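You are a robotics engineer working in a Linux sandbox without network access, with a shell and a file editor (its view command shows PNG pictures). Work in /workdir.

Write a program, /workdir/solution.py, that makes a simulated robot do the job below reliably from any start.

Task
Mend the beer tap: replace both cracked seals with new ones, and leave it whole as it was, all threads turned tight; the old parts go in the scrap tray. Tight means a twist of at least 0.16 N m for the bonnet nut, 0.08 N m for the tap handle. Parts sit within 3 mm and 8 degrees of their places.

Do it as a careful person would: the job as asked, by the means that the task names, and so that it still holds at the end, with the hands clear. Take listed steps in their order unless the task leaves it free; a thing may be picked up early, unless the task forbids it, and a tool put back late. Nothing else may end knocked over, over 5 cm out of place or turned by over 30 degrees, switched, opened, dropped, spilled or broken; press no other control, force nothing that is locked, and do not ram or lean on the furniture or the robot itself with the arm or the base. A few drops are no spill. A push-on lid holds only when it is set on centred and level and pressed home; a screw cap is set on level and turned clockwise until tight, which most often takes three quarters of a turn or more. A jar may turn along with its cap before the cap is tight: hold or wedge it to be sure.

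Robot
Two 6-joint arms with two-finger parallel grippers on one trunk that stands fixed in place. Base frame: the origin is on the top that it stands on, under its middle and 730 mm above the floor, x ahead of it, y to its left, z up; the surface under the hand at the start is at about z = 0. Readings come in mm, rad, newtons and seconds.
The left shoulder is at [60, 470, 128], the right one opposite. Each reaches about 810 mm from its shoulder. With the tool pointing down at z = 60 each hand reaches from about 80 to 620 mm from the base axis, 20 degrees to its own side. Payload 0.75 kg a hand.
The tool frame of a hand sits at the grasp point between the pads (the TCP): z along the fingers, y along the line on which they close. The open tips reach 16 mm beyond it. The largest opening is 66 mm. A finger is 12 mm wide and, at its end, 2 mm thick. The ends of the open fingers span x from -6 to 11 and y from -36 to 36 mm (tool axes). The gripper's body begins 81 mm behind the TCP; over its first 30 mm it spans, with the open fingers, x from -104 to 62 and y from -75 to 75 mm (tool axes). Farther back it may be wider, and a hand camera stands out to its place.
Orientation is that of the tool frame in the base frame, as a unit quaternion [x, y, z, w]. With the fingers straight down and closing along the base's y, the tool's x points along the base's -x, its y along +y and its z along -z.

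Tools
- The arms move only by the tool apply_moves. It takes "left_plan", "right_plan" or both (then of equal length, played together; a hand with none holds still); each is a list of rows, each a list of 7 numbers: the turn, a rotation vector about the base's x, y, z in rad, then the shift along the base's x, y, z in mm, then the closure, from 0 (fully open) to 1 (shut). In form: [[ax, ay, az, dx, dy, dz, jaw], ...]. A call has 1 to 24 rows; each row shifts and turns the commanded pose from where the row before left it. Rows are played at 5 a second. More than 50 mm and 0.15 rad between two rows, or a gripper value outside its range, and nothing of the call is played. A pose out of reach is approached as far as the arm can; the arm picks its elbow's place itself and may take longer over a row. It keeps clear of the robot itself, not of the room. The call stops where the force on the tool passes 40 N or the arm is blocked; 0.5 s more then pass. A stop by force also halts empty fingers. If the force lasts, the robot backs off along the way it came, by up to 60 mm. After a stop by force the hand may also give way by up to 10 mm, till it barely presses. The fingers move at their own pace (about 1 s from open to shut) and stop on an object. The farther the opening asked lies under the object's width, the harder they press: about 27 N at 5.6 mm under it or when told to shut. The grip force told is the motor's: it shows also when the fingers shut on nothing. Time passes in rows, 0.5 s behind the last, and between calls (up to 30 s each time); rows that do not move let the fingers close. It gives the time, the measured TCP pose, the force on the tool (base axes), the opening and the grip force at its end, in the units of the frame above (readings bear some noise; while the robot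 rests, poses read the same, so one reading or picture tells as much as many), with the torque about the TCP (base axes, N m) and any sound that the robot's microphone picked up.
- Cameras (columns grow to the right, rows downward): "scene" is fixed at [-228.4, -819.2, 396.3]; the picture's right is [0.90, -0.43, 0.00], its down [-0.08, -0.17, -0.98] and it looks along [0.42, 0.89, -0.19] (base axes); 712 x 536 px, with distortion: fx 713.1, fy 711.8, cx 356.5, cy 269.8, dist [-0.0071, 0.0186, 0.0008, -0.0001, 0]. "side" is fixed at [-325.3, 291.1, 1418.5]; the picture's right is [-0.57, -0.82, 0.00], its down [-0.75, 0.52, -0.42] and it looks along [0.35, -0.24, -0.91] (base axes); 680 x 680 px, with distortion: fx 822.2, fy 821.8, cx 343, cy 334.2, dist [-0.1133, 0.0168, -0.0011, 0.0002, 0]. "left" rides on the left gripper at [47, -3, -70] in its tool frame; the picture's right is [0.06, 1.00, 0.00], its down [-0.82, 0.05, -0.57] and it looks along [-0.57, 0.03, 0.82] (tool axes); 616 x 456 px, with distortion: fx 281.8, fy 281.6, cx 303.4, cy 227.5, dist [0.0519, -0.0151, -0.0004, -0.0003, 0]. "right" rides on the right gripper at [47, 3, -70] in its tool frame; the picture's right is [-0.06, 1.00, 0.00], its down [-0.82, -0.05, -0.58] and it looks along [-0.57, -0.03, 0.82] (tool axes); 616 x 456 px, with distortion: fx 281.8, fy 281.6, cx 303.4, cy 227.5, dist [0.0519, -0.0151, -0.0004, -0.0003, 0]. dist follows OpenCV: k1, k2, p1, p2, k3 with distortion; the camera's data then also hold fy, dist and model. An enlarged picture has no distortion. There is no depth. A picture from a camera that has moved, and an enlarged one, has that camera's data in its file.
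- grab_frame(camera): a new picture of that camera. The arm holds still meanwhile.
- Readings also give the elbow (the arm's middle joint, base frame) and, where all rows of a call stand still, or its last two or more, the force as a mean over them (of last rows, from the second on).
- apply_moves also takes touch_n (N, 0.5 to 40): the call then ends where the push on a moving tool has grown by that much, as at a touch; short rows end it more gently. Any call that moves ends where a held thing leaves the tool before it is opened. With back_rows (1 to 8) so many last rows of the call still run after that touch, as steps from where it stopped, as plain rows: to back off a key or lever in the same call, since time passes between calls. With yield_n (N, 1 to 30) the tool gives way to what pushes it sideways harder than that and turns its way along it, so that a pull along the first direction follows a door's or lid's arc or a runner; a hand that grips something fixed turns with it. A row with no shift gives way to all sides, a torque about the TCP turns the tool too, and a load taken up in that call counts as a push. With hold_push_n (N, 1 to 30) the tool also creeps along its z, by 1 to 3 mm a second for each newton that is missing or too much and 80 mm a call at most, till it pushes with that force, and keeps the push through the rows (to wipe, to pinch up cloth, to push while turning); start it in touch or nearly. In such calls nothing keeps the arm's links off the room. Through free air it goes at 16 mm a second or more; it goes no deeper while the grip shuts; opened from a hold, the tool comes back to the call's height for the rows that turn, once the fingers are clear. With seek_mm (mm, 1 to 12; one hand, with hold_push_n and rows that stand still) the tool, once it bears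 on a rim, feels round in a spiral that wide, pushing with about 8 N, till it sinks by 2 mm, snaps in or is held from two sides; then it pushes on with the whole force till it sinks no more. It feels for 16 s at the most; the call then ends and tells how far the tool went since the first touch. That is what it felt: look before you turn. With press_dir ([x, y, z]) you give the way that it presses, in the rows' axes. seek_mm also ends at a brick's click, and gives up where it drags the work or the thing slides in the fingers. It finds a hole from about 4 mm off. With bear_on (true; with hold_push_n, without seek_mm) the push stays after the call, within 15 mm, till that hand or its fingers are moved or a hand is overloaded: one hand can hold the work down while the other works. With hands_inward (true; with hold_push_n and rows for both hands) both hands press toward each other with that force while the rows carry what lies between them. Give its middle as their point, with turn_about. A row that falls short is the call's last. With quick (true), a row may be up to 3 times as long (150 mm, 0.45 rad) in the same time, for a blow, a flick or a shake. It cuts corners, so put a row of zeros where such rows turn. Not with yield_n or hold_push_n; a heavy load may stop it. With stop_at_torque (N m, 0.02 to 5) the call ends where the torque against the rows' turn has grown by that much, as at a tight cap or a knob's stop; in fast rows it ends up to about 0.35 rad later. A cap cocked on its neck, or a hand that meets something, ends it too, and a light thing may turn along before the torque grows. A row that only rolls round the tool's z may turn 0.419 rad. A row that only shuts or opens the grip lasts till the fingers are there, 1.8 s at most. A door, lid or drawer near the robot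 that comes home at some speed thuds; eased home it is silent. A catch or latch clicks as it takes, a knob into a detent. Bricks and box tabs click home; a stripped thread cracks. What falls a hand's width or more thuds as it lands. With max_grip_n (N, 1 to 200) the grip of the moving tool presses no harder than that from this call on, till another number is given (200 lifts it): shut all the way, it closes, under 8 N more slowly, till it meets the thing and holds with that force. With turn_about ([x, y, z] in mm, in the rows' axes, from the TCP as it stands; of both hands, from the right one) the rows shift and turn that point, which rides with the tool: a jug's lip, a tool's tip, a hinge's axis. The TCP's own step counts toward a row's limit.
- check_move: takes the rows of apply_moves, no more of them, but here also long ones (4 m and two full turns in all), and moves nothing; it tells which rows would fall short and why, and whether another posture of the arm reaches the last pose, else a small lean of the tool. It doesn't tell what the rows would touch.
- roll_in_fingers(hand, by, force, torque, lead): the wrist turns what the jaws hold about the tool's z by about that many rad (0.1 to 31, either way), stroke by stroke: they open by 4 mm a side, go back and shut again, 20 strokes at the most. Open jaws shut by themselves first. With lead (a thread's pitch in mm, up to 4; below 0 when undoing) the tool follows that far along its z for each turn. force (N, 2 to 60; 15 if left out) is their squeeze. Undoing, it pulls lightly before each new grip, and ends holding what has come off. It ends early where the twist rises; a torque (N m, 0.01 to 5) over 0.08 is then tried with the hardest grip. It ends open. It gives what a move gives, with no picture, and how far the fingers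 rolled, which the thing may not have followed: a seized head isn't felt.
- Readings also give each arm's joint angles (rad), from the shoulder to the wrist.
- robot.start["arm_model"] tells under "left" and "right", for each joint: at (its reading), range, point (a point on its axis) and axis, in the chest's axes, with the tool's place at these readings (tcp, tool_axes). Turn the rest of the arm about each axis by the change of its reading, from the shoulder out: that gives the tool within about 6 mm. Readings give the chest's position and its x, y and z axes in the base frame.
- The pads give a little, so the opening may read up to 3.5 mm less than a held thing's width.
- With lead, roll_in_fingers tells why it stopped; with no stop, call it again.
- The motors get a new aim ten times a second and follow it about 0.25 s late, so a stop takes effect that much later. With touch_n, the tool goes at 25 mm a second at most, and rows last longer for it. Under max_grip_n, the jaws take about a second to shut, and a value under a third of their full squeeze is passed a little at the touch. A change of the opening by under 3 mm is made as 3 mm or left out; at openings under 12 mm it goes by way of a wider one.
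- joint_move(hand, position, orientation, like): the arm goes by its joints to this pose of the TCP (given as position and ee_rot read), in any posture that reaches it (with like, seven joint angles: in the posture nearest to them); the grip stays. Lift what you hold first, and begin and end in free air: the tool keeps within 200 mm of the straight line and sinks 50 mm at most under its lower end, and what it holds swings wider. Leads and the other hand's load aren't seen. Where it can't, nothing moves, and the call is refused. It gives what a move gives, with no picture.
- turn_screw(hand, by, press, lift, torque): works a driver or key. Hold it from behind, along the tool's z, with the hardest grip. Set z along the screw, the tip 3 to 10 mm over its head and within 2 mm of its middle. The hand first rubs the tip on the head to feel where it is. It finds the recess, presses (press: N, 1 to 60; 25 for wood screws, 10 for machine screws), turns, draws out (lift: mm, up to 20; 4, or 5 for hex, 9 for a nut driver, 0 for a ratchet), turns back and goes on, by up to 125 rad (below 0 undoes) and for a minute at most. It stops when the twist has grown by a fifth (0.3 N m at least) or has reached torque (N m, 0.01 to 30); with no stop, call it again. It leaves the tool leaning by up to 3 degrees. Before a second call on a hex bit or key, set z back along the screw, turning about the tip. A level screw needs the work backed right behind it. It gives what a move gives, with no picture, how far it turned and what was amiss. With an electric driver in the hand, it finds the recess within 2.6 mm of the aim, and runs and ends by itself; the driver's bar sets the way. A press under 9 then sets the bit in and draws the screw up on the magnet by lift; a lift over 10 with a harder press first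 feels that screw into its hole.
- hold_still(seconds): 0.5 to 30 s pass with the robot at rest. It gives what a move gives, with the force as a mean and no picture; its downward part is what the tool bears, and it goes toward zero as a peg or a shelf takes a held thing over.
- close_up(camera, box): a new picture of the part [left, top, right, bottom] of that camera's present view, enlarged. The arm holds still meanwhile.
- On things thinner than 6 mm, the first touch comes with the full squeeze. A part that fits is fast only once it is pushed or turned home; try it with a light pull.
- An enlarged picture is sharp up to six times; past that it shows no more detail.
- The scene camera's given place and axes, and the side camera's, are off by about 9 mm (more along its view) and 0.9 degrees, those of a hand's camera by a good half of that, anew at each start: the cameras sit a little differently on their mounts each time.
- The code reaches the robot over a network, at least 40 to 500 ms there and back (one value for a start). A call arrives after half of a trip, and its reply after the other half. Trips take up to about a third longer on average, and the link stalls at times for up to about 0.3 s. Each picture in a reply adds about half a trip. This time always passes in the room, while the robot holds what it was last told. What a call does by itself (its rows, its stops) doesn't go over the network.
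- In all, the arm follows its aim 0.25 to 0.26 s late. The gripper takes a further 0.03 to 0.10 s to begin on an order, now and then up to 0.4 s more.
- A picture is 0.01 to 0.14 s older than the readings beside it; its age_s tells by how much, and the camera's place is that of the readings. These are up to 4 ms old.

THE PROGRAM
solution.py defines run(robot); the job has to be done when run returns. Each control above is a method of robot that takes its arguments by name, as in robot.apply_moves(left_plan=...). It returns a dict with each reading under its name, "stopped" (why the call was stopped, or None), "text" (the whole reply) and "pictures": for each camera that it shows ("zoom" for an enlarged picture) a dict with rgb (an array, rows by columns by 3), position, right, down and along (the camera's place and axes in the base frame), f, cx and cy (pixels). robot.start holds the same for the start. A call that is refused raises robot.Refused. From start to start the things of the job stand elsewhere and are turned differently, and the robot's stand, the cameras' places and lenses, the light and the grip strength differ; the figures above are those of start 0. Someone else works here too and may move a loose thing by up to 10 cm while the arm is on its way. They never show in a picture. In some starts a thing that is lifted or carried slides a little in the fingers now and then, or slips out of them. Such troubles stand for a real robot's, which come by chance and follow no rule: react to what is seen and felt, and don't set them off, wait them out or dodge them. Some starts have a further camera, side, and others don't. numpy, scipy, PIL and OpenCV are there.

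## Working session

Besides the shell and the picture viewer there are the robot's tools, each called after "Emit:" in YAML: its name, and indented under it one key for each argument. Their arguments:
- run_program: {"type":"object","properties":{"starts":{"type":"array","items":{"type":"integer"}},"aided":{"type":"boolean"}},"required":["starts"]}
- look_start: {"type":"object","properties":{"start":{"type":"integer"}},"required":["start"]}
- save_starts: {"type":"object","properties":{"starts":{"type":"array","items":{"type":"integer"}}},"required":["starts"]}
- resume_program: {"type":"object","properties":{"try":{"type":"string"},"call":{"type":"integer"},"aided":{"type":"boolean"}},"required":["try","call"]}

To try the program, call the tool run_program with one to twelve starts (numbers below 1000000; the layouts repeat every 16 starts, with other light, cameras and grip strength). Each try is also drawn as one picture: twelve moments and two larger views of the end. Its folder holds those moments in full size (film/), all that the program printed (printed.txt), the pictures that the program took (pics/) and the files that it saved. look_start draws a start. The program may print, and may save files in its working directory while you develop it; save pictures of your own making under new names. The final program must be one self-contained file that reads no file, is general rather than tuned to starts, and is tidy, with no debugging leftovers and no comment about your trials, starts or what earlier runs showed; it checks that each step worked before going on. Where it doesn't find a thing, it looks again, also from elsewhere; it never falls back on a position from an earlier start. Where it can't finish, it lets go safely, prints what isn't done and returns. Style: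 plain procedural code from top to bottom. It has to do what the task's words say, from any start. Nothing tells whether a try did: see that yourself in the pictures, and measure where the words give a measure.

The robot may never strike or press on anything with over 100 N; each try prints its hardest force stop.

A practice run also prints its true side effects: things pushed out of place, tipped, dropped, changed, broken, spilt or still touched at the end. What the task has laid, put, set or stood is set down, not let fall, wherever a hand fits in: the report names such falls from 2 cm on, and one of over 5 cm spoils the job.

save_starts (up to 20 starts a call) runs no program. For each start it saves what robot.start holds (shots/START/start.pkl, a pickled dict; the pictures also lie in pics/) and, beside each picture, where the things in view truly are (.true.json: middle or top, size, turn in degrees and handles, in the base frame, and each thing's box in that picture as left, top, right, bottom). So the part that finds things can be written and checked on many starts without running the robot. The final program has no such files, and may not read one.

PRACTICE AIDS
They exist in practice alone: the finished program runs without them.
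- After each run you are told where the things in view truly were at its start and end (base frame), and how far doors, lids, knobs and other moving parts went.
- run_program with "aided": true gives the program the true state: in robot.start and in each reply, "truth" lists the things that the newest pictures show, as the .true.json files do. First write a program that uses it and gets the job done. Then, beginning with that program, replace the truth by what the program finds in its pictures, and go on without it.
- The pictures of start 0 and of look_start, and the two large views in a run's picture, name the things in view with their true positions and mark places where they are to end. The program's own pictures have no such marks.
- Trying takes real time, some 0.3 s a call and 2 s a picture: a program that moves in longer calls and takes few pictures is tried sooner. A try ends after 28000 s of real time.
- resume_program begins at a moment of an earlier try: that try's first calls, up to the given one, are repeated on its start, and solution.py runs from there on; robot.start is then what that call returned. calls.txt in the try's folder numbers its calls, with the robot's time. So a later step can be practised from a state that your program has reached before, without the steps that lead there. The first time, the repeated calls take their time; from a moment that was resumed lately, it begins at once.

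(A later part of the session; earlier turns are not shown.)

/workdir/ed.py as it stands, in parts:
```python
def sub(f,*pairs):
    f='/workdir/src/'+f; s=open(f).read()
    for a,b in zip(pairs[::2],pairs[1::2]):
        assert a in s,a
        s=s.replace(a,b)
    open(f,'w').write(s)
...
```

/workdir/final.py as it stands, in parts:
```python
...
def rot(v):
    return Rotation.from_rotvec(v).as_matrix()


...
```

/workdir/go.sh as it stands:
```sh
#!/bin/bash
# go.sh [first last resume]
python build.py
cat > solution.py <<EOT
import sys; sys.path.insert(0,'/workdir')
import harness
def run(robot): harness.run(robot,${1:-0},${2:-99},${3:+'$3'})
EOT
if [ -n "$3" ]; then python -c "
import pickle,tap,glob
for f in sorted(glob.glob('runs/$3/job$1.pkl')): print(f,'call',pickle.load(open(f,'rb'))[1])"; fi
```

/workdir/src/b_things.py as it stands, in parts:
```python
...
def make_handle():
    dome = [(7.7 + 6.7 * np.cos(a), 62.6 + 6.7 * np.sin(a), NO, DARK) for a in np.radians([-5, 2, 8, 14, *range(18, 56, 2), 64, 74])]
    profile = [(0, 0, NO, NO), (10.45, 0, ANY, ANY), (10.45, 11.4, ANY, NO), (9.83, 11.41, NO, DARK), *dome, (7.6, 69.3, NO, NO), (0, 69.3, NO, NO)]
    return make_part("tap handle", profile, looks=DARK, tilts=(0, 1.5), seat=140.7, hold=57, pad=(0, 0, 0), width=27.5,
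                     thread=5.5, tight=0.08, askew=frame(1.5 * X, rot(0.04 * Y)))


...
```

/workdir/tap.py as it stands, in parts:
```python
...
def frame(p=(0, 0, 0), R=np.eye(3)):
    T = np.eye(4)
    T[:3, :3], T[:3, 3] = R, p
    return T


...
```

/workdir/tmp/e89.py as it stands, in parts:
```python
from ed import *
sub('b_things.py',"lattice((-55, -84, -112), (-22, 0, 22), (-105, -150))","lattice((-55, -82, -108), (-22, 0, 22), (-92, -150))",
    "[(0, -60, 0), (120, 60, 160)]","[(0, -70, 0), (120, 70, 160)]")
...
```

```bash
cd /workdir && sed -n 1,360p src/g_job.py
```

```text
# ---------------------------------------------------------------- looking for things
SWEEPS = (0, -1.3, 1.3)


def seat_of(job, part):
    return raised(job.tap.pose, part.seat)


def note_fitted(job, part, fitted):
    job.fitted = [other for other in job.fitted if other is not part] + [part] * fitted


def note_seated(job, part):
    part.pose = seat_of(job, part)
    note_fitted(job, part, True)


def is_seated(job, part):
    return part in job.fitted and norm(middle_of(part) - carry(seat_of(job, part), part.bounds[0].mean(0))) < 3 and tilt_of(part.pose) < 0.12


def is_scrapped(job, part):
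    return box_distance(job.tray.blocks[0], carry(inv(job.tray.pose), middle_of(part) * [1, 1, 0])) <= 0 and middle_of(part)[2] < 25


def look_at(job, hand, part):
    """Correct the hand's pose by the tap, then the part's. Tells whether the part is about where it is thought to be."""
    sight_tap(job, hand)
    if part not in job.fitted:
        return sight_loose(job, hand, part)
    return sight_part(job, hand, part, play_of(0.06, 2)) if part.askew is None else sight_askew(job, hand, part)


def inspect(job, part):
    """Go and look at a part with a free hand; at one on the tap, if need be, with both. Tells whether it is there."""
    point, fitted = carry(part.pose, part.hold * Z), part in job.fitted
    for hand in sorted(free_hands(job), key=lambda hand: norm(hand.shoulder - point)):
        pose = lookout(job, hand, point, [], [0]) if fitted else lookout(job, hand, point, [job.tap] + job.fitted)
        if pose is not None:
            open_jaws(job, hand, WIDEST)
            travel(job, hand, pose)
            seen = look_at(job, hand, part)
            if seen or not fitted:
                return seen
    return False


def sweep(job, yaw):
    """Views of the whole table from high above it."""
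    views = []
    for hand in job.hands:
        for x in (50, 140, 230, 320):
            travel(job, hand, tool_pose([x, hand.side * 170, 335], hand.side * yaw))
            hand.calibrated = hand.calibrated or calibrate_camera(job, hand)
            views.append(shaded(take_view(job, hand), [hand.held] if hand.held else []))
    return views


def steady(job, views):
    """Correct the poses of views by the tap, where they show it."""
    for view in views:
        view.pose = frame(view.read[:3, 3] + view.hand.shift, view.hand.twist @ view.read[:3, :3]) @ view.hand.mount
        if not correct_by_tap(job, view, 1.5):
            correct_by_tap(job, view, 4)
    return views


def try_spots(job, part, views):
    """Inspect the places where views show something like a loose part. Tells whether it was found."""
    for spot in spots_of(job, views, part)[:5]:
        note("   spot", spot)  # DEV
        part.pose = frame(spot * [1, 1, 0])
        if inspect(job, part):
            return True
    part.pose = NOWHERE
    return False


def find(job, part):
    """Look for a part where it was last, on the tap or off it, and then all over the table."""
    note("FIND", part.name)  # DEV
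    last = middle_of(part)
    if is_placed(part):
        if norm(last[:2] - job.tap.pose[:2, 3]) < 25:
            note_seated(job, part)
            if inspect(job, part):
                return
        note_fitted(job, part, False)
        part.pose = frame([*last[:2], surface_at(job, last)])
        if inspect(job, part):
            return
    part.pose = NOWHERE
    for yaw in SWEEPS:
        views = steady(job, sweep(job, yaw))
        map_table(job, views)
        if try_spots(job, part, views):
            return
    raise Trouble(f"the {part.name} can't be found")


def find_tray_again(job, hand):
    """Look down on the tray; if it isn't there any more, look all over the table."""
    for yaw in (None, *SWEEPS):
        if yaw is not None:
            map_table(job, steady(job, sweep(job, yaw)))
        pose = lookout(job, hand, job.tray.pose[:3, 3] + 90 * Z, []) if is_placed(job.tray) else None
        if pose is not None:
            travel(job, hand, pose)
            view = take_view(job, hand)
            seen = find_tray([view])
            note("   tray", seen is not None and seen[:3, 3] - job.tray.pose[:3, 3]); keep(view, "tray", job.tray, seen)  # DEV
            if seen is not None:
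                job.tray.pose = seen
                return
    raise Trouble("the scrap tray can't be found")


def survey(job, _):
    """Find the tap, what stands around it, and both new seals."""
    for yaw in SWEEPS:
        views = sweep(job, yaw)
        if all(hand.calibrated for hand in job.hands) and find_tap(job, views):
            break
    else:
        raise Trouble("the tap can't be found")
    for part in job.fitted:
        part.pose = seat_of(job, part)
    map_table(job, steady(job, views))
    for seal in job.new:
        if not try_spots(job, seal, views):
            find(job, seal)
    note("SURVEY", job.tap.pose[:3, 3], np.degrees(heading(job.tap.pose)), [s.pose[:2, 3].round() for s in job.new])  # DEV


# ---------------------------------------------------------------- taking and placing
def approach(job, hand, part, gap, plan):
    """Bring the open fingers just over a part, by sight. plan() gives the tool's pose in the part's frame, and its cost. Returns where that is."""
    open_jaws(job, hand, max(gap, 50))
    for _ in range(4):
        grip, cost = plan()
        if np.isinf(cost):
            raise Trouble(f"the {hand.name} hand can't get at the {part.name}")
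        rise = max(outline_points(part)[:, 2].max() + 30 - (part.pose @ grip)[2, 3], 35)
        note("   grip", cost, np.degrees(np.r_[lean_and_yaw(hand, part.pose @ grip)]))  # DEV
        job.last_grip = part.pose @ grip
        travel(job, hand, raised(part.pose @ grip, rise))
        before = part.pose
        if not look_at(job, hand, part):
            raise Trouble(f"the {part.name} isn't where it was")
        if norm(part.pose[:3, 3] - before[:3, 3]) < 6 and norm(part.pose[:3, 2] - before[:3, 2]) < 0.12:
            part.pose = frame(part.pose[:3, 3], rot(turn_between(before[:3, 2], part.pose[:3, 2])) @ before[:3, :3])
            break
    else:
        raise Trouble(f"the {part.name} can't be made out")
    open_jaws(job, hand, gap)
    steer(job, hand, [raised(part.pose @ grip, rise)], 15)
    settle(job, hand, raised(part.pose @ grip, 10), part.pad[2], 2)
    if part in job.fitted:
        sight_tap(job, hand)
    sight_part(job, hand, part, play_of(0.02, 1.5))
    return part.pose @ grip


def take(job, hand, part, goals, leans):
    """Grip a part so that it can be brought to one of the goals."""
    note("TAKE", hand.name, part.name)  # DEV
    pose = approach(job, hand, part, opening_for(part), lambda: best_grip(job, hand, part, goals, leans))
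    settle(job, hand, pose, part.pad[2])
    if part in job.old + job.new:
        pinch(job, hand, part, pose)
    else:
        shut_jaws(job, hand)
    note("   gap", hand.gap)  # DEV
    if not part.width - 6.5 < hand.gap < part.width + 2:
        raise Trouble(f"the fingers missed the {part.name}")
    clasp(hand, part)


def nudge(job, ring):
    """Shift a ring that can't be gripped as it is, with one closing finger: push it over, or draw it by its bore out of a narrow place.

    The other finger stays off the ring, as a pinch would wedge it on. Going back a little lets a drawn ring that has tipped lie flat again.
    """
    hand = min(free_hands(job), key=lambda hand: best_nudge(job, hand, ring)[1])
    note("HOOK", hand.name, is_tipped(ring))  # DEV
    start = approach(job, hand, ring, WIDEST, lambda: best_nudge(job, hand, ring))
    if best_hand(job, free_hands(job), ring, [], LEANS)[1] < HARD - 5:
        return
    lower(job, hand, start, ring.pad[2], 10, 0, np.inf)
    for gap in (22, 28) if is_tipped(ring) else (10, 26, 21):
        open_jaws(job, hand, gap)
    end = middle_of(ring) + DRAW * unit((start[:3, 3] - middle_of(ring)) @ start[:3, 1] * start[:3, 1])
    ring.pose = frame([*end[:2], surface_at(job, end)])
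    steer(job, hand, [raised(start, 50)], 10)
    open_jaws(job, hand, WIDEST)
    if not look_at(job, hand, ring):
        raise Trouble(f"the {ring.name} hasn't followed the finger")


def check_held(job, hand):
    """Make sure that the held part is still in the fingers. Tells whether it was seen there, not just felt."""
    part = hand.held
    if hand.gap > part.width - 7:
        if sight_held(job, hand, 30) or sight_held(job, hand, 80):
            return True
        if squeeze_felt(job, hand) > 0.8:
            return False
    hand.held = None
    raise Trouble(f"the {part.name} isn't in the fingers")


def lift(job, hand):
    """Lift the held part clear of where it sat."""
    part = hand.held
    height = hand.read[2, 3]
    if steer(job, hand, [raised(true_pose(hand), rise_for(job, part, part.pose) + SLACK)], 10) and hand.read[2, 3] < height + 15:
        raise Trouble(f"the {part.name} doesn't come free")
    note_fitted(job, part, False)
    check_held(job, hand)


def let_go(job, hand, part):
    open_jaws(job, hand, part.width + 12)
    here = true_pose(hand)
    steer(job, hand, [raised(here, max(outline_points(part)[:, 2].max() + 30 - here[2, 3], 25) + SLACK)], 15)


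def bring_over(job, hand, goal, higher=0):
    """Carry the held part over its goal, and look at it and at the tap. Tells whether both were seen."""
    for _ in range(3):
        above = raised(goal, rise_for(job, hand.held, goal) + higher) @ hand.grip
        travel(job, hand, above)
        settle(job, hand, above, within=2.5)
        grip, seen = hand.grip, check_held(job, hand)
        if np.isinf(pose_costs(job, hand, hand.held, [goal @ hand.grip], 20, hand.held.width + 12)[0]):
            raise Trouble(f"the {hand.held.name} sits badly in the fingers")
        if norm(rotvec(grip[:3, :3].T @ hand.grip[:3, :3])) < 0.08:
            return sight_tap(job, hand) and seen
    return False


def foot_in(hand):
    """How far along the tool's z the lowest end of the held part lies."""
    return carry(inv(hand.grip), hand.held.bounds[0][0, 2] * Z)[2]


def lower(job, hand, target, tip, height, force, slack):
    """Line the tool up at a height over a pose, and lower it till it bears with force or, without one, is there.

    Where it catches more than slack above that pose, it is moved round in a small circle or two. Tells whether it got down.
    """
    settle(job, hand, raised(target, height), tip, 0.5 if height > 8 else 1.5)
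    free, catches = hand.push, []
    while height > -18:
        above, load = true_pose(hand)[2, 3] - target[2, 3], hand.push - free
        note("   down", height, carry(true_pose(hand), tip * Z) - carry(target, tip * Z), load)  # DEV
        if above < slack and (load > (force or 4) or not force and above < 0.7):
            return True
        if above < slack or load < 3:
            height -= 3 if above > 5 else 1.5
            steer(job, hand, [raised(target, height)], 4)
            continue
        catches.append(above)
        radius = 1 + sum(abs(catch - above) < 2 for catch in catches)
        if radius > 3:
            break
        steer(job, hand, [frame([radius * np.cos(a), radius * np.sin(a), height]) @ target for a in np.arange(14) * 0.5] + [raised(target, height)])
    return False


def line_up(job, hand, goal):
    if not any(bring_over(job, hand, goal, higher) for higher in (0, 12, 25)):
        raise Trouble(f"the {hand.held.name} can't be lined up with the tap")


def insert(job, hand, goal, height, force):
    """Bring the held part down on the tap from a height over its goal. If it catches, it is lifted and tried a little to one side."""
    for aside in ((0, 0), (0.7, 0), (-0.7, 0), (0, 1), (0, -1), (1.4, 0), (-1.4, 0)):
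        if lower(job, hand, frame(job.tap.pose[:3, :2] @ aside) @ goal @ hand.grip, foot_in(hand), height, force, 4.5):
            return
        lift(job, hand)
        line_up(job, hand, goal)
    raise Trouble(f"the {hand.held.name} doesn't go down into its place")


def stand_on(job, hand, spots):
    """Lower the held part, upright, on one of these spots. One that is gripped very low stays just above it."""
    part = hand.held
    tips = carry(hand.grip, np.vstack([finger_points(opening_for(part), side) for side in (-1, 1)]))
    drop = max(4 - tips[:, 2].min(), 0)
    goal = best_goal(job, hand, (raised(spot, drop) for spot in spots))
    note("SET DOWN", hand.name, hand.held.name, goal[:3, 3], drop)  # DEV
    bring_over(job, hand, goal)
    lower(job, hand, goal @ hand.grip, foot_in(hand), 8, 0 if drop else 4, np.inf)


def hold_over(job, hand, spots):
    """Lower the held seal to just above the best of these spots, as level as the way it hangs in the fingers allows."""
    seal = hand.held
    middle = carry(inv(hand.grip), seal.bounds[0].mean(0))
    ways = list(product(islice(spots, 12), SPINS[::2], np.radians([0, 20, -20])))
    poses = [frame(spot[:3, 3] + 9 * Z, grip_on(seal, spin, lean)[:3, :3]) @ frame(-middle) for spot, spin, lean in ways]
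    costs = pose_costs(job, hand, seal, poses, 45) + [8 * tilt_of(T @ inv(hand.grip)) for T in poses]
    if np.all(np.isinf(costs)):
        raise Trouble(f"there is no room to put the {seal.name} down")
    pose, floor = poses[costs.argmin()], ways[costs.argmin()][0][2, 3]
    note("HOLD OVER", hand.name, seal.name, pose[:3, 3], costs.min(), np.degrees(np.r_[lean_and_yaw(hand, pose)]))  # DEV
    travel(job, hand, raised(pose, 45))
    check_held(job, hand)
    pose = raised(pose, max(floor + 3 - lowest_point(seal, pose @ inv(hand.grip))[2], -1))
    lower(job, hand, pose, seal.pad[2], 8, 0, np.inf)


def set_down(job, hand, spots):
    """Put the held part down on the table or in the tray, and look at it."""
    part = hand.held
    if part in job.old + job.new:
        hold_over(job, hand, spots)
    else:
        stand_on(job, hand, spots)
    part.pose = frame([*middle_of(part)[:2], surface_at(job, middle_of(part))])
    let_go(job, hand, part)
    if not look_at(job, hand, part):
        raise Trouble(f"the {part.name} isn't where it was put")


def put_aside(job, hand):
    set_down(job, hand, islice(free_spots(job, hand.held, [hand], job.tap.pose[:3, 3] + hand.side * 60 * Y), 60))


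def free_hands(job):
    return [hand for hand in job.hands if not hand.held]


def best_hand(job, hands, part, goals, leans):
    """Which of these hands can best bring a part to one of its goals, and at what cost."""
    return min(((hand, best_grip(job, hand, part, goals, leans)[1] + 0.3 * hand.side) for hand in hands), key=lambda choice: choice[1])


def make_ready(job, hands, part, goals, leans):
    """See to it that one of these hands can bring a part to one of its goals. Returns that hand.

    If need be, the part is first nudged, stood up, or moved to where both hands reach it.
    """
    for attempt in range(5):
        hand, cost = best_hand(job, hands, part, goals, leans)
        note("   ready?", hand.name, cost)  # DEV
        if cost < HARD + 10 * attempt or part in job.fitted and cost < np.inf:
            return hand
        spots = list(islice(free_spots(job, part, hands[-1:] + free_hands(job), (job.tap.pose[:3, 3] + part.pose[:3, 3]) / 2), 8))
        ways = STEEP if is_tipped(part) else LEANS
        helper, cost = best_hand(job, free_hands(job), part, spots[:1], ways)
        if part in job.old + job.new and part not in job.fitted and (cost > HARD + 10 * attempt or is_tipped(part)):
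            nudge(job, part)
        else:
            take(job, helper, part, spots[:1], ways)
            lift(job, helper)
            set_down(job, helper, spots)
    raise Trouble(f"there is no way to get at the {part.name}")
```

```bash
cd /workdir && sed -n 361,700p src/g_job.py
```

```text
def fetch(job, hands, part, goals, leans):
    """Pick a part up with the hand that can best bring it to one of its goals. Returns that hand."""
    hand = make_ready(job, hands, part, goals, leans)
    take(job, hand, part, goals, leans)
    lift(job, hand)
    return hand


# ---------------------------------------------------------------- threads
STROKE, STROKE_RISE = 5.6, 1.2
TWIST_MARGIN = 0.15  # N m, for the wrist's friction and the noise of its reading


def roll(job, hand, angle, step=0.4, **options):
    """Turn the tool about its own axis, clockwise from above if angle is positive."""
    n = int(abs(angle) / step) + 1
    return play(job, hand, [hand.aim @ frame(R=rot(angle * (i + 1) / n * Z)) for i in range(n)], **options)


def roll_to(job, hand, wrist, **options):
    return roll(job, hand, wrist - joints_for(hand, hand.aim)[5], **options)


def regrip(job, hand, part, wrist, height):
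    """Let go of a part that stands about this high on its thread, roll the wrist back and grip it again."""
    open_jaws(job, hand, part.width + 10)
    part.pose = raised(seat_of(job, part), np.clip(height, 0, part.thread))
    roll_to(job, hand, wrist)
    sunk = part.pose[2, 3] + part.hold - true_pose(hand)[2, 3]
    if abs(sunk) > 2:
        play(job, hand, [raised(hand.aim, 15), raised(hand.aim, 15), raised(hand.aim, 0.7 * sunk)])
    note("   regrip", sunk, part.pose[2, 3] + part.hold - true_pose(hand)[2, 3], true_pose(hand)[:2, 3] - part.pose[:2, 3])  # DEV
    shut_jaws(job, hand)
    clasp(hand, part)


def comes_off(job, hand):
    """Pull at the held part. If its thread holds, the hand goes back."""
    aim, height = hand.aim, hand.read[2, 3]
    for pull in (8, 10, 12, 15, 18, 21, 25):
        stopped = play(job, hand, [raised(aim, pull)] * 3)
        note("   pull", pull, hand.read[2, 3] - height, hand.push, hand.gap)  # DEV
        if hand.read[2, 3] - height > 7:
            return True
        if stopped or hand.push < -15:
            break
    play(job, hand, [aim] * 2)
    return False


def turn_tight(job, hand, part):
    """One clockwise stroke. Returns the twist that the part has borne at the end of its thread, or 0 if it is not there yet."""
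    if not roll_to(job, hand, STROKE / 2 - 0.2, step=0.3, stop_at_torque=part.tight):
        return 0.0
    twists = []
    for _ in range(6):
        roll(job, hand, 0.06)
        twists.append(hand.moment)
    note("   twists", np.array(twists) * 100)  # DEV
    return np.median(twists[-3:])


def ease_back(job, hand):
    """Tightening the handle has sprung the lever past the end of its play: turn both back to the middle of it."""
    start, back = hand.read, 0.045 + 0.42 * np.clip(hand.moment, 0.2, 0.55)
    for _ in range(14):
        roll(job, hand, -0.04)
        note("   ease", back, rotvec(hand.read[:3, :3] @ start[:3, :3].T)[2], hand.moment)  # DEV
        if rotvec(hand.read[:3, :3] @ start[:3, :3].T)[2] > back:
            break


# ---------------------------------------------------------------- the steps
def unscrew(job, part):
    if part not in job.fitted:
        return
    hand, _ = best_hand(job, job.hands, part, [], UPRIGHT)
    take(job, hand, part, [], UPRIGHT)
    for stroke in range(12):
        if comes_off(job, hand):
            break
        regrip(job, hand, part, STROKE / 2, stroke * STROKE_RISE)
        roll_to(job, hand, -STROKE / 2, **({"stop_at_torque": 0.45} if stroke else {}))
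    else:
        raise Trouble(f"the {part.name} doesn't come off")
    roll_to(job, hand, joints_for(hand, hand.aim)[0])
    lift(job, hand)
    put_aside(job, hand)


def scrap(job, seal):
    hand = job.hands[1]
    if is_scrapped(job, seal):
        return
    find_tray_again(job, hand)
    fetch(job, [hand], seal, [], LEANS)
    set_down(job, hand, tray_spots(job))
    find_tray_again(job, hand)
    if not is_scrapped(job, seal):
        raise Trouble(f"the {seal.name} isn't in the tray")


def lay_ready(job, seal):
    """Choose the seal that goes under the lever, one that the lever hems in if there is such, and see to it that the right hand can get it."""
    left, right = job.hands
    other, seat = job.new[1], [seat_of(job, seal)]
    hemmed_in = [best_hand(job, job.hands, spare, seat, LEANS)[1] > HARD for spare in job.new]
    lever_pose, job.lever.pose = job.lever.pose, NOWHERE
    costs = [best_grip(job, right, spare, seat, LEANS)[1] for spare in job.new]
    job.lever.pose = lever_pose
    note("   right costs", costs, hemmed_in)  # DEV
    if min(costs) > HARD:
        costs = [100 + best_grip(job, left, spare, [], LEANS)[1] for spare in job.new]
    first = np.argmin([cost - HARD * (cost <= HARD and stuck) for cost, stuck in zip(costs, hemmed_in)])
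    if first:
        seal.pose, other.pose = other.pose, seal.pose
    if costs[first] > HARD:
        make_ready(job, [right], seal, seat, LEANS)


def draw_lever(job, lever):
    left = job.hands[0]
    if lever in job.fitted:
        take(job, left, lever, [], LEANS)
        lift(job, left)
    park(job, left)


def leave_in_seat(job, hand, part):
    """Let go of a part on the tap and look at it."""
    note_seated(job, part)
    let_go(job, hand, part)
    if not look_at(job, hand, part):
        raise Trouble(f"the {part.name} isn't on the tap")


def put_seal_on(job, seal, height):
    hand = fetch(job, free_hands(job), seal, [seat_of(job, seal)], LEANS)
    goal = best_goal(job, hand, [seat_of(job, seal)])
    line_up(job, hand, goal)
    insert(job, hand, goal, height, 0)
    leave_in_seat(job, hand, seal)


def push_to_middle(job, hand, part, way):
    """Centre a part on the tap: close the fingers lightly round the neck's axis, as nearly along this way as they can."""
    poses = [seat_of(job, part) @ grip_on(part, spin, 0) for spin in SPINS]
    astray = np.array([norm(np.cross(T[:3, 1], way)) for T in poses])
    pose = poses[np.argmin(pose_costs(job, hand, part, poses, 0) + 20 * astray)]
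    note("CENTRE", np.degrees(lean_and_yaw(hand, pose)[1]), way)  # DEV
    open_jaws(job, hand, opening_for(part))
    travel(job, hand, raised(pose, 20))
    settle(job, hand, raised(pose, 10), part.pad[2], 2)
    sight_tap(job, hand)
    settle(job, hand, pose, part.pad[2], 0.8)
    open_jaws(job, hand, part.width - 1)
    leave_in_seat(job, hand, part)


def fit_lower_seal(job, seal):
    """The seal tends to perch on the spigot, and drops round it when it is centred crosswise to the last grip."""
    if seal not in job.fitted:
        put_seal_on(job, seal, 9)
    hand = free_hands(job)[-1]
    for _ in range(4):
        push_to_middle(job, hand, seal, np.cross(true_pose(hand)[:3, 1], Z))
        if is_seated(job, seal):
            return
    raise Trouble(f"the {seal.name} doesn't drop into its seat")


def fit_upper_seal(job, seal):
    if not is_seated(job, seal):
        put_seal_on(job, seal, 44)
    if not is_seated(job, seal):
        raise Trouble(f"the {seal.name} isn't in its seat")


def fit_lever(job, lever):
    goal, seal = seat_of(job, lever), job.new[0]
    if not is_seated(job, lever):
        hand = next((hand for hand in job.hands if hand.held is lever), None) or fetch(job, job.hands, lever, [goal], LEANS)
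        line_up(job, hand, goal)
        if not sight_askew(job, hand, seal):
            find(job, seal)
            fit_lower_seal(job, seal)
            line_up(job, hand, goal)
        note_seated(job, seal)
        insert(job, hand, goal, 31, 3)
        leave_in_seat(job, hand, lever)
    if not is_seated(job, lever):
        raise Trouble("the lever isn't in its seat")


def screw_on(job, part):
    goal = raised(seat_of(job, part), part.thread)
    if part in job.fitted:
        hand, _ = best_hand(job, job.hands, part, [], UPRIGHT)
        take(job, hand, part, [], UPRIGHT)
        regrip(job, hand, part, -STROKE / 2, part.thread)
    else:
        hand = fetch(job, job.hands, part, [goal], UPRIGHT)
        goal = goal @ frame(R=rot((joints_for(hand, as_read(hand, goal @ hand.grip))[5] + STROKE / 2) * Z))
        line_up(job, hand, goal)
        insert(job, hand, goal, 34 if part is job.nut else 11, 5)
    for stroke in range(10):
        twist = turn_tight(job, hand, part)
        if twist > part.tight + TWIST_MARGIN:
            break
        if stroke == 0 and comes_off(job, hand):
            raise Trouble(f"the {part.name} doesn't catch its thread")
        note_fitted(job, part, True)
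        regrip(job, hand, part, -STROKE / 2, part.thread - (stroke + 1) * STROKE_RISE)
    else:
        raise Trouble(f"the {part.name} doesn't get tight")
    if part is job.handle:
        ease_back(job, hand)
    leave_in_seat(job, hand, part)
    if part.pose[2, 3] > part.seat + 3:
        unscrew(job, part)
        raise Trouble(f"the {part.name} got tight short of its seat")
    print(f"The {part.name} is tight, with a twist of {twist:.2f} N m.")


def straighten(job, handle):
    """The lever rocks a little, so that screwing can leave the handle leaning."""
    hand, _ = best_hand(job, job.hands, handle, [], UPRIGHT)
    for _ in range(5):
        lean = (middle_of(handle) - job.tap.pose[:3, 3]) * [1, 1, 0]
        note("   lean", lean)  # DEV
        if norm(lean) < 1.2:
            break
        push_to_middle(job, hand, handle, unit(lean))
    if not is_seated(job, handle):
        raise Trouble("the tap handle doesn't stand upright")


# ---------------------------------------------------------------- the job
def begin(robot):
    job = SimpleNamespace(robot=robot, hands=[make_hand(robot, "left", 1), make_hand(robot, "right", -1)], robot_body=make_robot(),
                          tap=make_tap(NOWHERE), leaflet=make_leaflet(), tray=make_tray(), block=make_block(),
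                          handle=make_handle(), nut=make_nut(), lever=make_lever(), last_grip=NOWHERE, failed=[])
    job.old = [make_seal("lower cracked seal", DARK, NECK_TOP), make_seal("upper cracked seal", DARK, NECK_TOP + 20)]
    job.new = [make_seal("lower new seal", RED, NECK_TOP), make_seal("upper new seal", RED, NECK_TOP + 20)]
    job.fitted = [job.handle, job.nut, job.lever] + job.old
    job.parts = job.fitted + job.new
    take_readings(job, robot.start)
    for hand in job.hands:
        swing_to(job, hand, tool_pose([200, hand.side * 380, 340], 0))
        hand.parked = True
    return job


def steps_of(job):
    return [("find the tap and the new seals", survey, None),
            ("unscrew the tap handle", unscrew, job.handle),
            ("unscrew the bonnet nut", unscrew, job.nut),
            ("scrap the upper cracked seal", scrap, job.old[1]),
            ("lay a new seal ready", lay_ready, job.new[0]),
            ("draw the lever out", draw_lever, job.lever),
            ("scrap the lower cracked seal", scrap, job.old[0]),
            ("fit the lower new seal", fit_lower_seal, job.new[0]),
            ("put the lever back", fit_lever, job.lever),
            ("fit the upper new seal", fit_upper_seal, job.new[1]),
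            ("screw the bonnet nut tight", screw_on, job.nut),
            ("screw the tap handle tight", screw_on, job.handle),
            ("stand the tap handle upright", straighten, job.handle)]


def back_off(job, hand):
    """Open a hand where it stands, and raise it."""
    open_jaws(job, hand, hand.gap + 12)
    steer(job, hand, [raised(true_pose(hand), np.clip(300 - hand.read[2, 3], 0, 50))], 15)


def recover(job, part):
    """After a mishap, get the hands clear, and find out where the part in work is."""
    for hand in job.hands:
        if hand.held in job.fitted or not hand.held and not hand.parked:
            back_off(job, hand)
        elif part and hand.held is part:
            lift(job, hand)
            if part is not job.lever:
                put_aside(job, hand)
            return
    if part:
        find(job, part)


def persist(job, step, part):
    """Do a step, and after a mishap do it again, if possible with another grip."""
    for attempt in range(6):
        try:
            if attempt:
                recover(job, part)
            return step(job, part)
        except (Trouble, job.robot.Refused) as trouble:
            note("TROUBLE", trouble)  # DEV
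            print(f"Mishap: {trouble}.")
            job.failed.append(job.last_grip)
            last = trouble
    raise last


def give_up(job):
    """Put down what the hands carry, and take them away."""
    for hand in job.hands:
        try:
            if hand.held and hand.held not in job.fitted:
                lift(job, hand)
                put_aside(job, hand)
        except (Trouble, job.robot.Refused) as trouble:
            print(f"Mishap: {trouble}.")
        back_off(job, hand)


def run(robot):
    job = begin(robot)
    to_do = steps_of(job)
    try:
        while to_do:
            persist(job, *to_do[0][1:])
            to_do.pop(0)
        for hand in job.hands:
            park(job, hand)
        print("The tap is mended.")
    except Exception as trouble:
        print(f"Stopped: {trouble}. Not done: {', '.join(name for name, _, _ in to_do) or 'take the hands away'}.")
        give_up(job)
```

```bash
cd /workdir && cat > tmp/e94.py <<'EOF'
from ed import *
sub('b_things.py', "askew=frame(1.5 * X, rot(0.04 * Y)))", "askew=frame(1.5 * X, rot(0.04 * Y)), least_share=0.48)")
EOF
./py tmp/e94.py && ./go.sh && python undef.py; grep -n "least_share" src/b_things.py; cat harness.py
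```

```text
unused top set()
93:def make_part(name, profile, askew=None, least_share=0.55, **facts):
97:    Loose, it may lie at any of its tilts; on the tap it may stand askew. It counts as seen where least_share of its edges are found.
99:    return make(name, NOWHERE, [(profile, frame())], soft=facts["looks"] == RED, askew=askew, least_share=least_share, **facts)
106:                     thread=5.5, tight=0.08, askew=frame(1.5 * X, rot(0.04 * Y)), least_share=0.48)
126:                     askew=perched_on_spigot, least_share=0.35)
import sys,pickle,traceback,json,os
import dev,devlog,tap
from devlog import note
def run(robot,first=0,last=99,resume=None,extra=None):
    robot=dev.Rec(robot); robot.base=0; devlog.ROBOT[0]=robot; devlog.ON[0]=True
    tap.print=lambda *a: None
    try:
        if resume and '*' in resume:
            import glob,re
            def far(f):
                j=pickle.load(open(f,'rb'))[0]
                return sum(tap.norm(h.read[:3,3]-robot.start[h.name+'_position']) for h in j.hands)
            f=min(glob.glob(f'/workdir/runs/{resume}/job*.pkl'),key=far); resume=f.split('/')[-2]; n=last-first; first=int(re.findall(r'job(\d+)',f)[0]); last=first+n
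            print('resumed',resume,first,round(far(f),1))
        if resume:
            job,robot.base=pickle.load(open(f'/workdir/runs/{resume}/job{first}.pkl','rb')); job.robot=robot; refresh(job)
        else: job=tap.begin(robot)
        steps=tap.steps_of(job)
        for i,(name,step,part) in list(enumerate(steps))[first:last]:
            note('==',i,name); tap.persist(job,step,part); truth(robot)
            job.robot=None; pickle.dump((job,devlog.ncalls()),open(f'job{i+1}.pkl','wb')); job.robot=robot
        if extra: extra(job)
        elif last>len(steps):
            for h in job.hands: tap.park(job,h)
        print('done',devlog.ncalls())
    except Exception as e:
        note(traceback.format_exc()); print(devlog.ncalls(),[l for l in devlog.LINES if ' == ' in l[:9]][-1:],repr(e), '' if isinstance(e,tap.Trouble) else traceback.format_exc()[-600:])
    finally:
        print(' | '.join(l.replace('TROUBLE the','') for l in devlog.LINES if 'TROUBLE' in l[:14])[:400])
        robot.save(); devlog.flush()
def truth(robot):
    for n,k,r in robot.log[::-1]:
        if r.get('truth') and n=='close_up':
            note('   TRUTH',str([(t['name'][-6:],*map(int,t['centre']),int(t['yaw']),t.get('tilt')) for t in r['truth'] if 'centre' in t and any(x in t['name'] for x in('handle','lever','nut','seal'))]).replace(', ',',').replace("'",'')); return

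def refresh(job):
    class R:
        start={'pictures':{h:{'f':1,'cx':1,'cy':1,'rgb':tap.np.zeros((1,1,3))} for h in('left','right')}}
    tr,sw=tap.take_readings,tap.swing_to; tap.take_readings=tap.swing_to=lambda *a:None
    new=tap.begin(R); tap.take_readings,tap.swing_to=tr,sw
    things=lambda j:[j.tap,j.tray,j.block,j.leaflet,j.robot_body]+j.parts
    for a,b in zip(things(job),things(new)):
        vars(a).update({**vars(b),'pose':tap.NOWHERE if a.pose[2,3]<-1000 else a.pose})
    for k,v in vars(new).items(): vars(job).setdefault(k,v)
    for a,b in zip(job.hands,new.hands):
        for k,v in vars(b).items(): vars(a).setdefault(k,v)
        a.calibrated=True
```

Emit:
run_program:
  starts: [128,129,130,131,133,136,137,140,142,143,145,147]
  aided: true

```text
start 128: the program ran to its end; ended at 1137 s after 673 calls; force stops 0; side effects: none; picture: runs/087_start128/film.png
truly, at the start (base frame, mm): new seal middle [105.0, 112.0, 5.0], turned 77.0 degrees; tap lever middle [125.0, -50.0, 109.0], turned -90.0 degrees; new seal middle [159.0, -115.0, 11.0], turned -80.0 degrees; bonnet nut middle [125.0, -50.0, 103.0], turned -90.0 degrees; tap handle middle [125.0, -50.0, 175.0], turned -90.0 degrees; tap scrap top [77.0, -318.0, 4.0], turned -82.0 degrees; scrap tray middle [77.0, -318.0, 13.0], turned -82.0 degrees; spares block middle [196.0, 199.0, 8.0], turned -78.0 degrees
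truly, at the end (base frame, mm): new seal middle [125.0, -51.0, 93.0], turned 155.0 degrees; tap lever middle [125.0, -50.0, 109.0], turned -93.0 degrees; new seal middle [125.0, -51.0, 113.0], turned -147.0 degrees; bonnet nut middle [125.0, -50.0, 103.0], turned 137.0 degrees; tap handle middle [125.0, -50.0, 175.0], turned 66.0 degrees; cracked seal middle [67.0, -344.0, 9.0], turned -36.0 degrees; cracked seal middle [74.0, -300.0, 9.0], turned -89.0 degrees; tap scrap top [77.0, -318.0, 4.0], turned -82.0 degrees; scrap tray middle [77.0, -318.0, 13.0], turned -82.0 degrees; spares block middle [196.0, 199.0, 8.0], turned -78.0 degrees; leaflet middle [359.0, 35.0, 133.0], turned -88.0 degrees
done 673
501  bonnet nut has slipped out of the fingers

start 129: the program ran to its end; ended at 1240 s after 672 calls; force stops 0; side effects: none; picture: runs/087_start129/film.png
truly, at the start (base frame, mm): new seal middle [215.0, 105.0, 5.0], turned 67.0 degrees; tap lever middle [125.0, 0.0, 109.0], turned -90.0 degrees; new seal middle [203.0, -21.0, 13.0], turned -179.0 degrees; bonnet nut middle [125.0, 0.0, 103.0], turned -90.0 degrees; tap handle middle [125.0, 0.0, 175.0], turned -90.0 degrees; tap scrap top [190.0, -241.0, 4.0], turned -59.0 degrees; leaflet middle [411.0, 43.0, 133.0], turned -89.0 degrees; scrap tray middle [190.0, -241.0, 13.0], turned -59.0 degrees; spares block middle [201.0, 243.0, 8.0], turned -68.0 degrees
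truly, at the end (base frame, mm): new seal middle [126.0, -1.0, 93.0], turned 157.0 degrees; tap lever middle [125.0, 0.0, 109.0], turned -91.0 degrees; new seal middle [125.0, 0.0, 113.0], turned -157.0 degrees; bonnet nut middle [125.0, 0.0, 103.0], turned 90.0 degrees; tap handle middle [125.0, 0.0, 175.0], turned 67.0 degrees; cracked seal middle [210.0, -252.0, 9.0], turned -102.0 degrees; cracked seal middle [178.0, -222.0, 9.0], turned -90.0 degrees; tap scrap top [190.0, -241.0, 4.0], turned -59.0 degrees; spares block middle [201.0, 243.0, 8.0], turned -68.0 degrees; scrap tray middle [190.0, -241.0, 13.0], turned -59.0 degrees; leaflet middle [411.0, 43.0, 133.0], turned -89.0 degrees
done 672

start 130: the program ran to its end; ended at 1133 s after 638 calls; force stops 0; side effects: none; picture: runs/087_start130/film.png
truly, at the start (base frame, mm): new seal middle [190.0, -140.0, 5.0], turned 76.0 degrees; tap lever middle [175.0, -50.0, 109.0], turned -90.0 degrees; new seal middle [192.0, 269.0, 5.0], turned -61.0 degrees; bonnet nut middle [175.0, -50.0, 103.0], turned -90.0 degrees; tap handle middle [175.0, -50.0, 175.0], turned -90.0 degrees; tap scrap top [149.0, -290.0, 4.0], turned -84.0 degrees; leaflet middle [439.0, -93.0, 133.0], turned -94.0 degrees; scrap tray middle [149.0, -290.0, 13.0], turned -84.0 degrees
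truly, at the end (base frame, mm): new seal middle [176.0, -51.0, 93.0], turned 2.0 degrees; tap lever middle [175.0, -51.0, 109.0], turned -90.0 degrees; new seal middle [176.0, -50.0, 113.0], turned 23.0 degrees; bonnet nut middle [175.0, -50.0, 103.0], turned 177.0 degrees; tap handle middle [175.0, -51.0, 175.0], turned 79.0 degrees; cracked seal middle [163.0, -310.0, 9.0], turned -126.0 degrees; cracked seal middle [149.0, -270.0, 9.0], turned -98.0 degrees; tap scrap top [149.0, -290.0, 4.0], turned -84.0 degrees; scrap tray middle [149.0, -290.0, 13.0], turned -84.0 degrees; spares block middle [193.0, 100.0, 8.0], turned -55.0 degrees; leaflet middle [439.0, -93.0, 133.0], turned -94.0 degrees
done 638

start 131: the program ran to its end; ended at 1168 s after 667 calls; force stops 0; side effects: tap washer is still touched; picture: runs/087_start131/film.png
truly, at the start (base frame, mm): new seal middle [317.0, 185.0, 5.0], turned 43.0 degrees; tap lever middle [175.0, 0.0, 109.0], turned -90.0 degrees; new seal middle [81.0, 6.0, 5.0], turned -64.0 degrees; bonnet nut middle [175.0, 0.0, 103.0], turned -90.0 degrees; tap handle middle [175.0, 0.0, 175.0], turned -90.0 degrees; tap scrap top [175.0, -274.0, 4.0], turned -107.0 degrees; leaflet middle [469.0, 99.0, 133.0], turned -90.0 degrees; spares block middle [215.0, 199.0, 8.0], turned -106.0 degrees; scrap tray middle [175.0, -274.0, 13.0], turned -107.0 degrees
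truly, at the end (base frame, mm): new seal middle [174.0, 0.0, 93.0], turned 127.0 degrees; tap lever middle [176.0, 0.0, 110.0], turned -94.0 degrees; new seal middle [81.0, 6.0, 53.0], turned -48.0 degrees; bonnet nut middle [284.0, -118.0, 20.0], turned -139.0 degrees; tap handle middle [196.0, -117.0, 35.0], turned -177.0 degrees; cracked seal middle [174.0, -298.0, 9.0], turned -49.0 degrees; cracked seal middle [182.0, -262.0, 9.0], turned -98.0 degrees; tap scrap top [175.0, -274.0, 4.0], turned -107.0 degrees; spares block middle [215.0, 199.0, 8.0], turned -106.0 degrees; scrap tray middle [175.0, -274.0, 13.0], turned -107.0 degrees; leaflet middle [469.0, 99.0, 133.0], turned -90.0 degrees
667 ['439 == 9 fit the upper new seal'] Trouble("the upper new seal hasn't followed the finger") 
440  left hand can't get at the upper new seal | 506  left hand doesn't get where it is sent | 519  left arm was stopped on its way: out of reach | 532  left arm was stopped on its way: out of reach | 560  left hand doesn't get where it is sent | 667  upper new seal hasn't followed the finger

start 133: the program ran to its end; ended at 1091 s after 656 calls; force stops 0; side effects: none; picture: runs/087_start133/film.png
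truly, at the start (base frame, mm): new seal middle [271.0, 113.0, 5.0], turned -19.0 degrees; tap lever middle [225.0, 0.0, 109.0], turned -90.0 degrees; new seal middle [297.0, 213.0, 5.0], turned 154.0 degrees; bonnet nut middle [225.0, 0.0, 103.0], turned -90.0 degrees; tap handle middle [225.0, 0.0, 175.0], turned -90.0 degrees; tap scrap top [134.0, -193.0, 4.0], turned -110.0 degrees; leaflet middle [479.0, 95.0, 133.0], turned -97.0 degrees; scrap tray middle [134.0, -193.0, 13.0], turned -110.0 degrees; spares block middle [157.0, 235.0, 8.0], turned -96.0 degrees
truly, at the end (base frame, mm): new seal middle [225.0, 0.0, 93.0], turned -74.0 degrees; tap lever middle [225.0, 1.0, 109.0], turned -90.0 degrees; new seal middle [225.0, 0.0, 113.0], turned 149.0 degrees; bonnet nut middle [225.0, 0.0, 103.0], turned 99.0 degrees; tap handle middle [225.0, 1.0, 175.0], turned 65.0 degrees; cracked seal middle [129.0, -212.0, 9.0], turned -30.0 degrees; cracked seal middle [142.0, -179.0, 9.0], turned -85.0 degrees; tap scrap top [134.0, -193.0, 4.0], turned -110.0 degrees; spares block middle [157.0, 235.0, 8.0], turned -96.0 degrees; scrap tray middle [134.0, -193.0, 13.0], turned -110.0 degrees; leaflet middle [479.0, 95.0, 133.0], turned -97.0 degrees
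done 656

start 136: the program ran to its end; ended at 1197 s after 634 calls; force stops 0; side effects: none; picture: runs/087_start136/film.png
truly, at the start (base frame, mm): new seal middle [192.0, 105.0, 5.0], turned 74.0 degrees; tap lever middle [125.0, 0.0, 109.0], turned -90.0 degrees; new seal middle [110.0, 286.0, 11.0], turned -175.0 degrees; bonnet nut middle [125.0, 0.0, 103.0], turned -90.0 degrees; tap handle middle [125.0, 0.0, 175.0], turned -90.0 degrees; tap scrap top [284.0, -213.0, 4.0], turned -95.0 degrees; leaflet middle [351.0, 96.0, 133.0], turned -97.0 degrees; scrap tray middle [284.0, -213.0, 13.0], turned -95.0 degrees; spares block middle [89.0, 218.0, 8.0], turned -84.0 degrees
truly, at the end (base frame, mm): new seal middle [124.0, -1.0, 93.0], turned 156.0 degrees; tap lever middle [125.0, -1.0, 109.0], turned -91.0 degrees; new seal middle [125.0, -1.0, 113.0], turned -51.0 degrees; bonnet nut middle [125.0, 0.0, 103.0], turned 115.0 degrees; tap handle middle [125.0, -1.0, 175.0], turned 78.0 degrees; cracked seal middle [279.0, -232.0, 9.0], turned -56.0 degrees; cracked seal middle [282.0, -195.0, 9.0], turned -107.0 degrees; tap scrap top [284.0, -213.0, 4.0], turned -95.0 degrees; scrap tray middle [284.0, -213.0, 13.0], turned -95.0 degrees; spares block middle [88.0, 218.0, 8.0], turned -83.0 degrees; leaflet middle [351.0, 96.0, 133.0], turned -97.0 degrees
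done 634

start 137: the program ran to its end; ended at 990 s after 599 calls; force stops 0; side effects: none; picture: runs/087_start137/film.png
truly, at the start (base frame, mm): new seal middle [261.0, 200.0, 5.0], turned -57.0 degrees; tap lever middle [175.0, -50.0, 109.0], turned -90.0 degrees; new seal middle [258.0, -23.0, 13.0], turned 24.0 degrees; bonnet nut middle [175.0, -50.0, 103.0], turned -90.0 degrees; tap handle middle [175.0, -50.0, 175.0], turned -90.0 degrees; tap scrap top [217.0, -260.0, 4.0], turned -80.0 degrees; leaflet middle [426.0, -15.0, 133.0], turned -84.0 degrees; spares block middle [120.0, 61.0, 8.0], turned -115.0 degrees; scrap tray middle [217.0, -260.0, 13.0], turned -80.0 degrees
truly, at the end (base frame, mm): new seal middle [175.0, -50.0, 113.0], turned 15.0 degrees; tap lever middle [175.0, -50.0, 109.0], turned -92.0 degrees; new seal middle [175.0, -50.0, 93.0], turned -11.0 degrees; bonnet nut middle [175.0, -50.0, 103.0], turned 127.0 degrees; tap handle middle [175.0, -50.0, 175.0], turned 63.0 degrees; cracked seal middle [225.0, -277.0, 9.0], turned -155.0 degrees; cracked seal middle [215.0, -243.0, 9.0], turned -91.0 degrees; tap scrap top [218.0, -259.0, 4.0], turned -80.0 degrees; scrap tray middle [218.0, -259.0, 13.0], turned -80.0 degrees; spares block middle [120.0, 61.0, 8.0], turned -115.0 degrees; leaflet middle [426.0, -15.0, 133.0], turned -84.0 degrees
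done 599

start 140: the program ran to its end; ended at 1040 s after 600 calls; force stops 0; side effects: none; picture: runs/087_start140/film.png
truly, at the start (base frame, mm): new seal middle [159.0, 337.0, 5.0], turned -180.0 degrees; tap lever middle [175.0, 50.0, 109.0], turned -90.0 degrees; new seal middle [111.0, 164.0, 5.0], turned 109.0 degrees; bonnet nut middle [175.0, 50.0, 103.0], turned -90.0 degrees; tap handle middle [175.0, 50.0, 175.0], turned -90.0 degrees; tap scrap top [187.0, -197.0, 4.0], turned -84.0 degrees; spares block middle [237.0, 268.0, 8.0], turned -106.0 degrees; leaflet middle [421.0, 92.0, 133.0], turned -97.0 degrees; narrow segment middle [213.0, -743.0, 13.0], turned -98.0 degrees; scrap tray middle [187.0, -197.0, 13.0], turned -84.0 degrees
truly, at the end (base frame, mm): new seal middle [174.0, 50.0, 113.0], turned -86.0 degrees; tap lever middle [174.0, 50.0, 109.0], turned -90.0 degrees; new seal middle [175.0, 51.0, 93.0], turned 123.0 degrees; bonnet nut middle [175.0, 50.0, 103.0], turned 105.0 degrees; tap handle middle [174.0, 50.0, 175.0], turned 76.0 degrees; cracked seal middle [178.0, -218.0, 9.0], turned -161.0 degrees; cracked seal middle [192.0, -174.0, 9.0], turned 168.0 degrees; tap scrap top [187.0, -197.0, 4.0], turned -84.0 degrees; spares block middle [237.0, 268.0, 8.0], turned -106.0 degrees; scrap tray middle [187.0, -197.0, 13.0], turned -84.0 degrees; leaflet middle [421.0, 92.0, 133.0], turned -97.0 degrees
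done 600

start 142: the program ran to its end; ended at 992 s after 628 calls; force stops 0; side effects: none; picture: runs/087_start142/film.png
truly, at the start (base frame, mm): new seal middle [255.0, 259.0, 5.0], turned -88.0 degrees; tap lever middle [175.0, -50.0, 109.0], turned -90.0 degrees; new seal middle [227.0, 92.0, 5.0], turned -49.0 degrees; bonnet nut middle [175.0, -50.0, 103.0], turned -90.0 degrees; tap handle middle [175.0, -50.0, 175.0], turned -90.0 degrees; tap scrap top [193.0, -288.0, 4.0], turned -109.0 degrees; leaflet middle [399.0, -127.0, 133.0], turned -88.0 degrees; scrap tray middle [193.0, -288.0, 13.0], turned -109.0 degrees; spares block middle [116.0, 138.0, 8.0], turned -86.0 degrees
truly, at the end (base frame, mm): new seal middle [175.0, -50.0, 113.0], turned -11.0 degrees; tap lever middle [175.0, -50.0, 109.0], turned -94.0 degrees; new seal middle [175.0, -51.0, 93.0], turned 39.0 degrees; bonnet nut middle [175.0, -50.0, 103.0], turned 110.0 degrees; tap handle middle [175.0, -50.0, 175.0], turned 72.0 degrees; cracked seal middle [186.0, -307.0, 9.0], turned -34.0 degrees; cracked seal middle [198.0, -271.0, 9.0], turned -90.0 degrees; tap scrap top [193.0, -288.0, 4.0], turned -109.0 degrees; scrap tray middle [193.0, -288.0, 13.0], turned -109.0 degrees; leaflet middle [399.0, -127.0, 133.0], turned -88.0 degrees; spares block middle [116.0, 138.0, 8.0], turned -86.0 degrees
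done 628

start 143: the program ran to its end; ended at 1198 s after 636 calls; force stops 0; side effects: none; picture: runs/087_start143/film.png
truly, at the start (base frame, mm): new seal middle [218.0, 147.0, 5.0], turned 113.0 degrees; tap lever middle [175.0, 50.0, 109.0], turned -90.0 degrees; new seal middle [136.0, 98.0, 11.0], turned -112.0 degrees; bonnet nut middle [175.0, 50.0, 103.0], turned -90.0 degrees; tap handle middle [175.0, 50.0, 175.0], turned -90.0 degrees; tap scrap top [201.0, -168.0, 4.0], turned -80.0 degrees; leaflet middle [452.0, 132.0, 133.0], turned -82.0 degrees; spares block middle [247.0, 243.0, 8.0], turned -81.0 degrees; scrap tray middle [201.0, -168.0, 13.0], turned -80.0 degrees
truly, at the end (base frame, mm): new seal middle [175.0, 50.0, 93.0], turned 113.0 degrees; tap lever middle [175.0, 50.0, 109.0], turned -90.0 degrees; new seal middle [175.0, 50.0, 113.0], turned -152.0 degrees; bonnet nut middle [175.0, 50.0, 103.0], turned 124.0 degrees; tap handle middle [175.0, 51.0, 175.0], turned 80.0 degrees; cracked seal middle [211.0, -183.0, 9.0], turned -127.0 degrees; cracked seal middle [194.0, -149.0, 9.0], turned 3.0 degrees; tap scrap top [201.0, -168.0, 4.0], turned -80.0 degrees; spares block middle [247.0, 243.0, 8.0], turned -81.0 degrees; scrap tray middle [201.0, -168.0, 13.0], turned -80.0 degrees; leaflet middle [452.0, 132.0, 133.0], turned -82.0 degrees; narrow segment middle [213.0, -743.0, 13.0], turned -98.0 degrees
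done 636

start 145: the program ran to its end; ended at 1168 s after 727 calls; force stops 0; side effects: none; picture: runs/087_start145/film.png
truly, at the start (base frame, mm): new seal middle [215.0, 105.0, 5.0], turned 67.0 degrees; tap lever middle [125.0, 0.0, 109.0], turned -90.0 degrees; new seal middle [203.0, -21.0, 13.0], turned -179.0 degrees; bonnet nut middle [125.0, 0.0, 103.0], turned -90.0 degrees; tap handle middle [125.0, 0.0, 175.0], turned -90.0 degrees; tap scrap top [190.0, -241.0, 4.0], turned -59.0 degrees; leaflet middle [411.0, 43.0, 133.0], turned -89.0 degrees; scrap tray middle [190.0, -241.0, 13.0], turned -59.0 degrees; spares block middle [201.0, 243.0, 8.0], turned -68.0 degrees
truly, at the end (base frame, mm): new seal middle [125.0, -1.0, 93.0], turned 157.0 degrees; tap lever middle [126.0, 0.0, 109.0], turned -89.0 degrees; new seal middle [126.0, 0.0, 113.0], turned -150.0 degrees; bonnet nut middle [125.0, 0.0, 103.0], turned 105.0 degrees; tap handle middle [126.0, 0.0, 175.0], turned 70.0 degrees; cracked seal middle [207.0, -252.0, 9.0], turned -88.0 degrees; cracked seal middle [178.0, -225.0, 9.0], turned -81.0 degrees; tap scrap top [190.0, -241.0, 4.0], turned -59.0 degrees; spares block middle [201.0, 243.0, 8.0], turned -68.0 degrees; scrap tray middle [190.0, -241.0, 13.0], turned -59.0 degrees; leaflet middle [411.0, 43.0, 133.0], turned -89.0 degrees
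done 727
470  upper new seal isn't in the fingers

start 147: the program ran to its end; ended at 4184 s after 2312 calls; force stops 0; side effects: tap handle is still touched; picture: runs/087_start147/film.png
truly, at the start (base frame, mm): new seal middle [317.0, 185.0, 5.0], turned 43.0 degrees; tap lever middle [175.0, 0.0, 109.0], turned -90.0 degrees; new seal middle [81.0, 6.0, 5.0], turned -64.0 degrees; bonnet nut middle [175.0, 0.0, 103.0], turned -90.0 degrees; tap handle middle [175.0, 0.0, 175.0], turned -90.0 degrees; tap scrap top [175.0, -274.0, 4.0], turned -107.0 degrees; leaflet middle [469.0, 99.0, 133.0], turned -90.0 degrees; spares block middle [215.0, 199.0, 8.0], turned -106.0 degrees; scrap tray middle [175.0, -274.0, 13.0], turned -107.0 degrees
truly, at the end (base frame, mm): new seal middle [101.0, 104.0, 5.0], turned 48.0 degrees; tap lever middle [107.0, 20.0, 12.0], turned -110.0 degrees; new seal middle [309.0, 150.0, 12.0], turned 42.0 degrees; bonnet nut middle [175.0, 0.0, 103.0], turned 103.0 degrees; tap handle middle [176.0, 0.0, 216.0], turned 62.0 degrees; cracked seal middle [171.0, -297.0, 9.0], turned -38.0 degrees; cracked seal middle [184.0, -262.0, 9.0], turned -96.0 degrees; tap scrap top [175.0, -274.0, 4.0], turned -107.0 degrees; scrap tray middle [175.0, -274.0, 13.0], turned -107.0 degrees; spares block middle [215.0, 199.0, 8.0], turned -106.0 degrees; leaflet middle [469.0, 99.0, 133.0], turned -90.0 degrees
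2312 ['796 == 11 screw the tap handle tight'] Trouble("the tap handle doesn't go down into its place") 
427  left hand can't get at the upper new seal | 741  bonnet nut doesn't get tight | 1035  tap handle doesn't go down into its place | 1284  tap handle doesn't go down into its place | 1537  tap handle doesn't go down into its place | 1795  tap handle doesn't go down into its place | 2051  tap handle doesn't go down into its place | 2312  tap handle doesn't go down into its place
```

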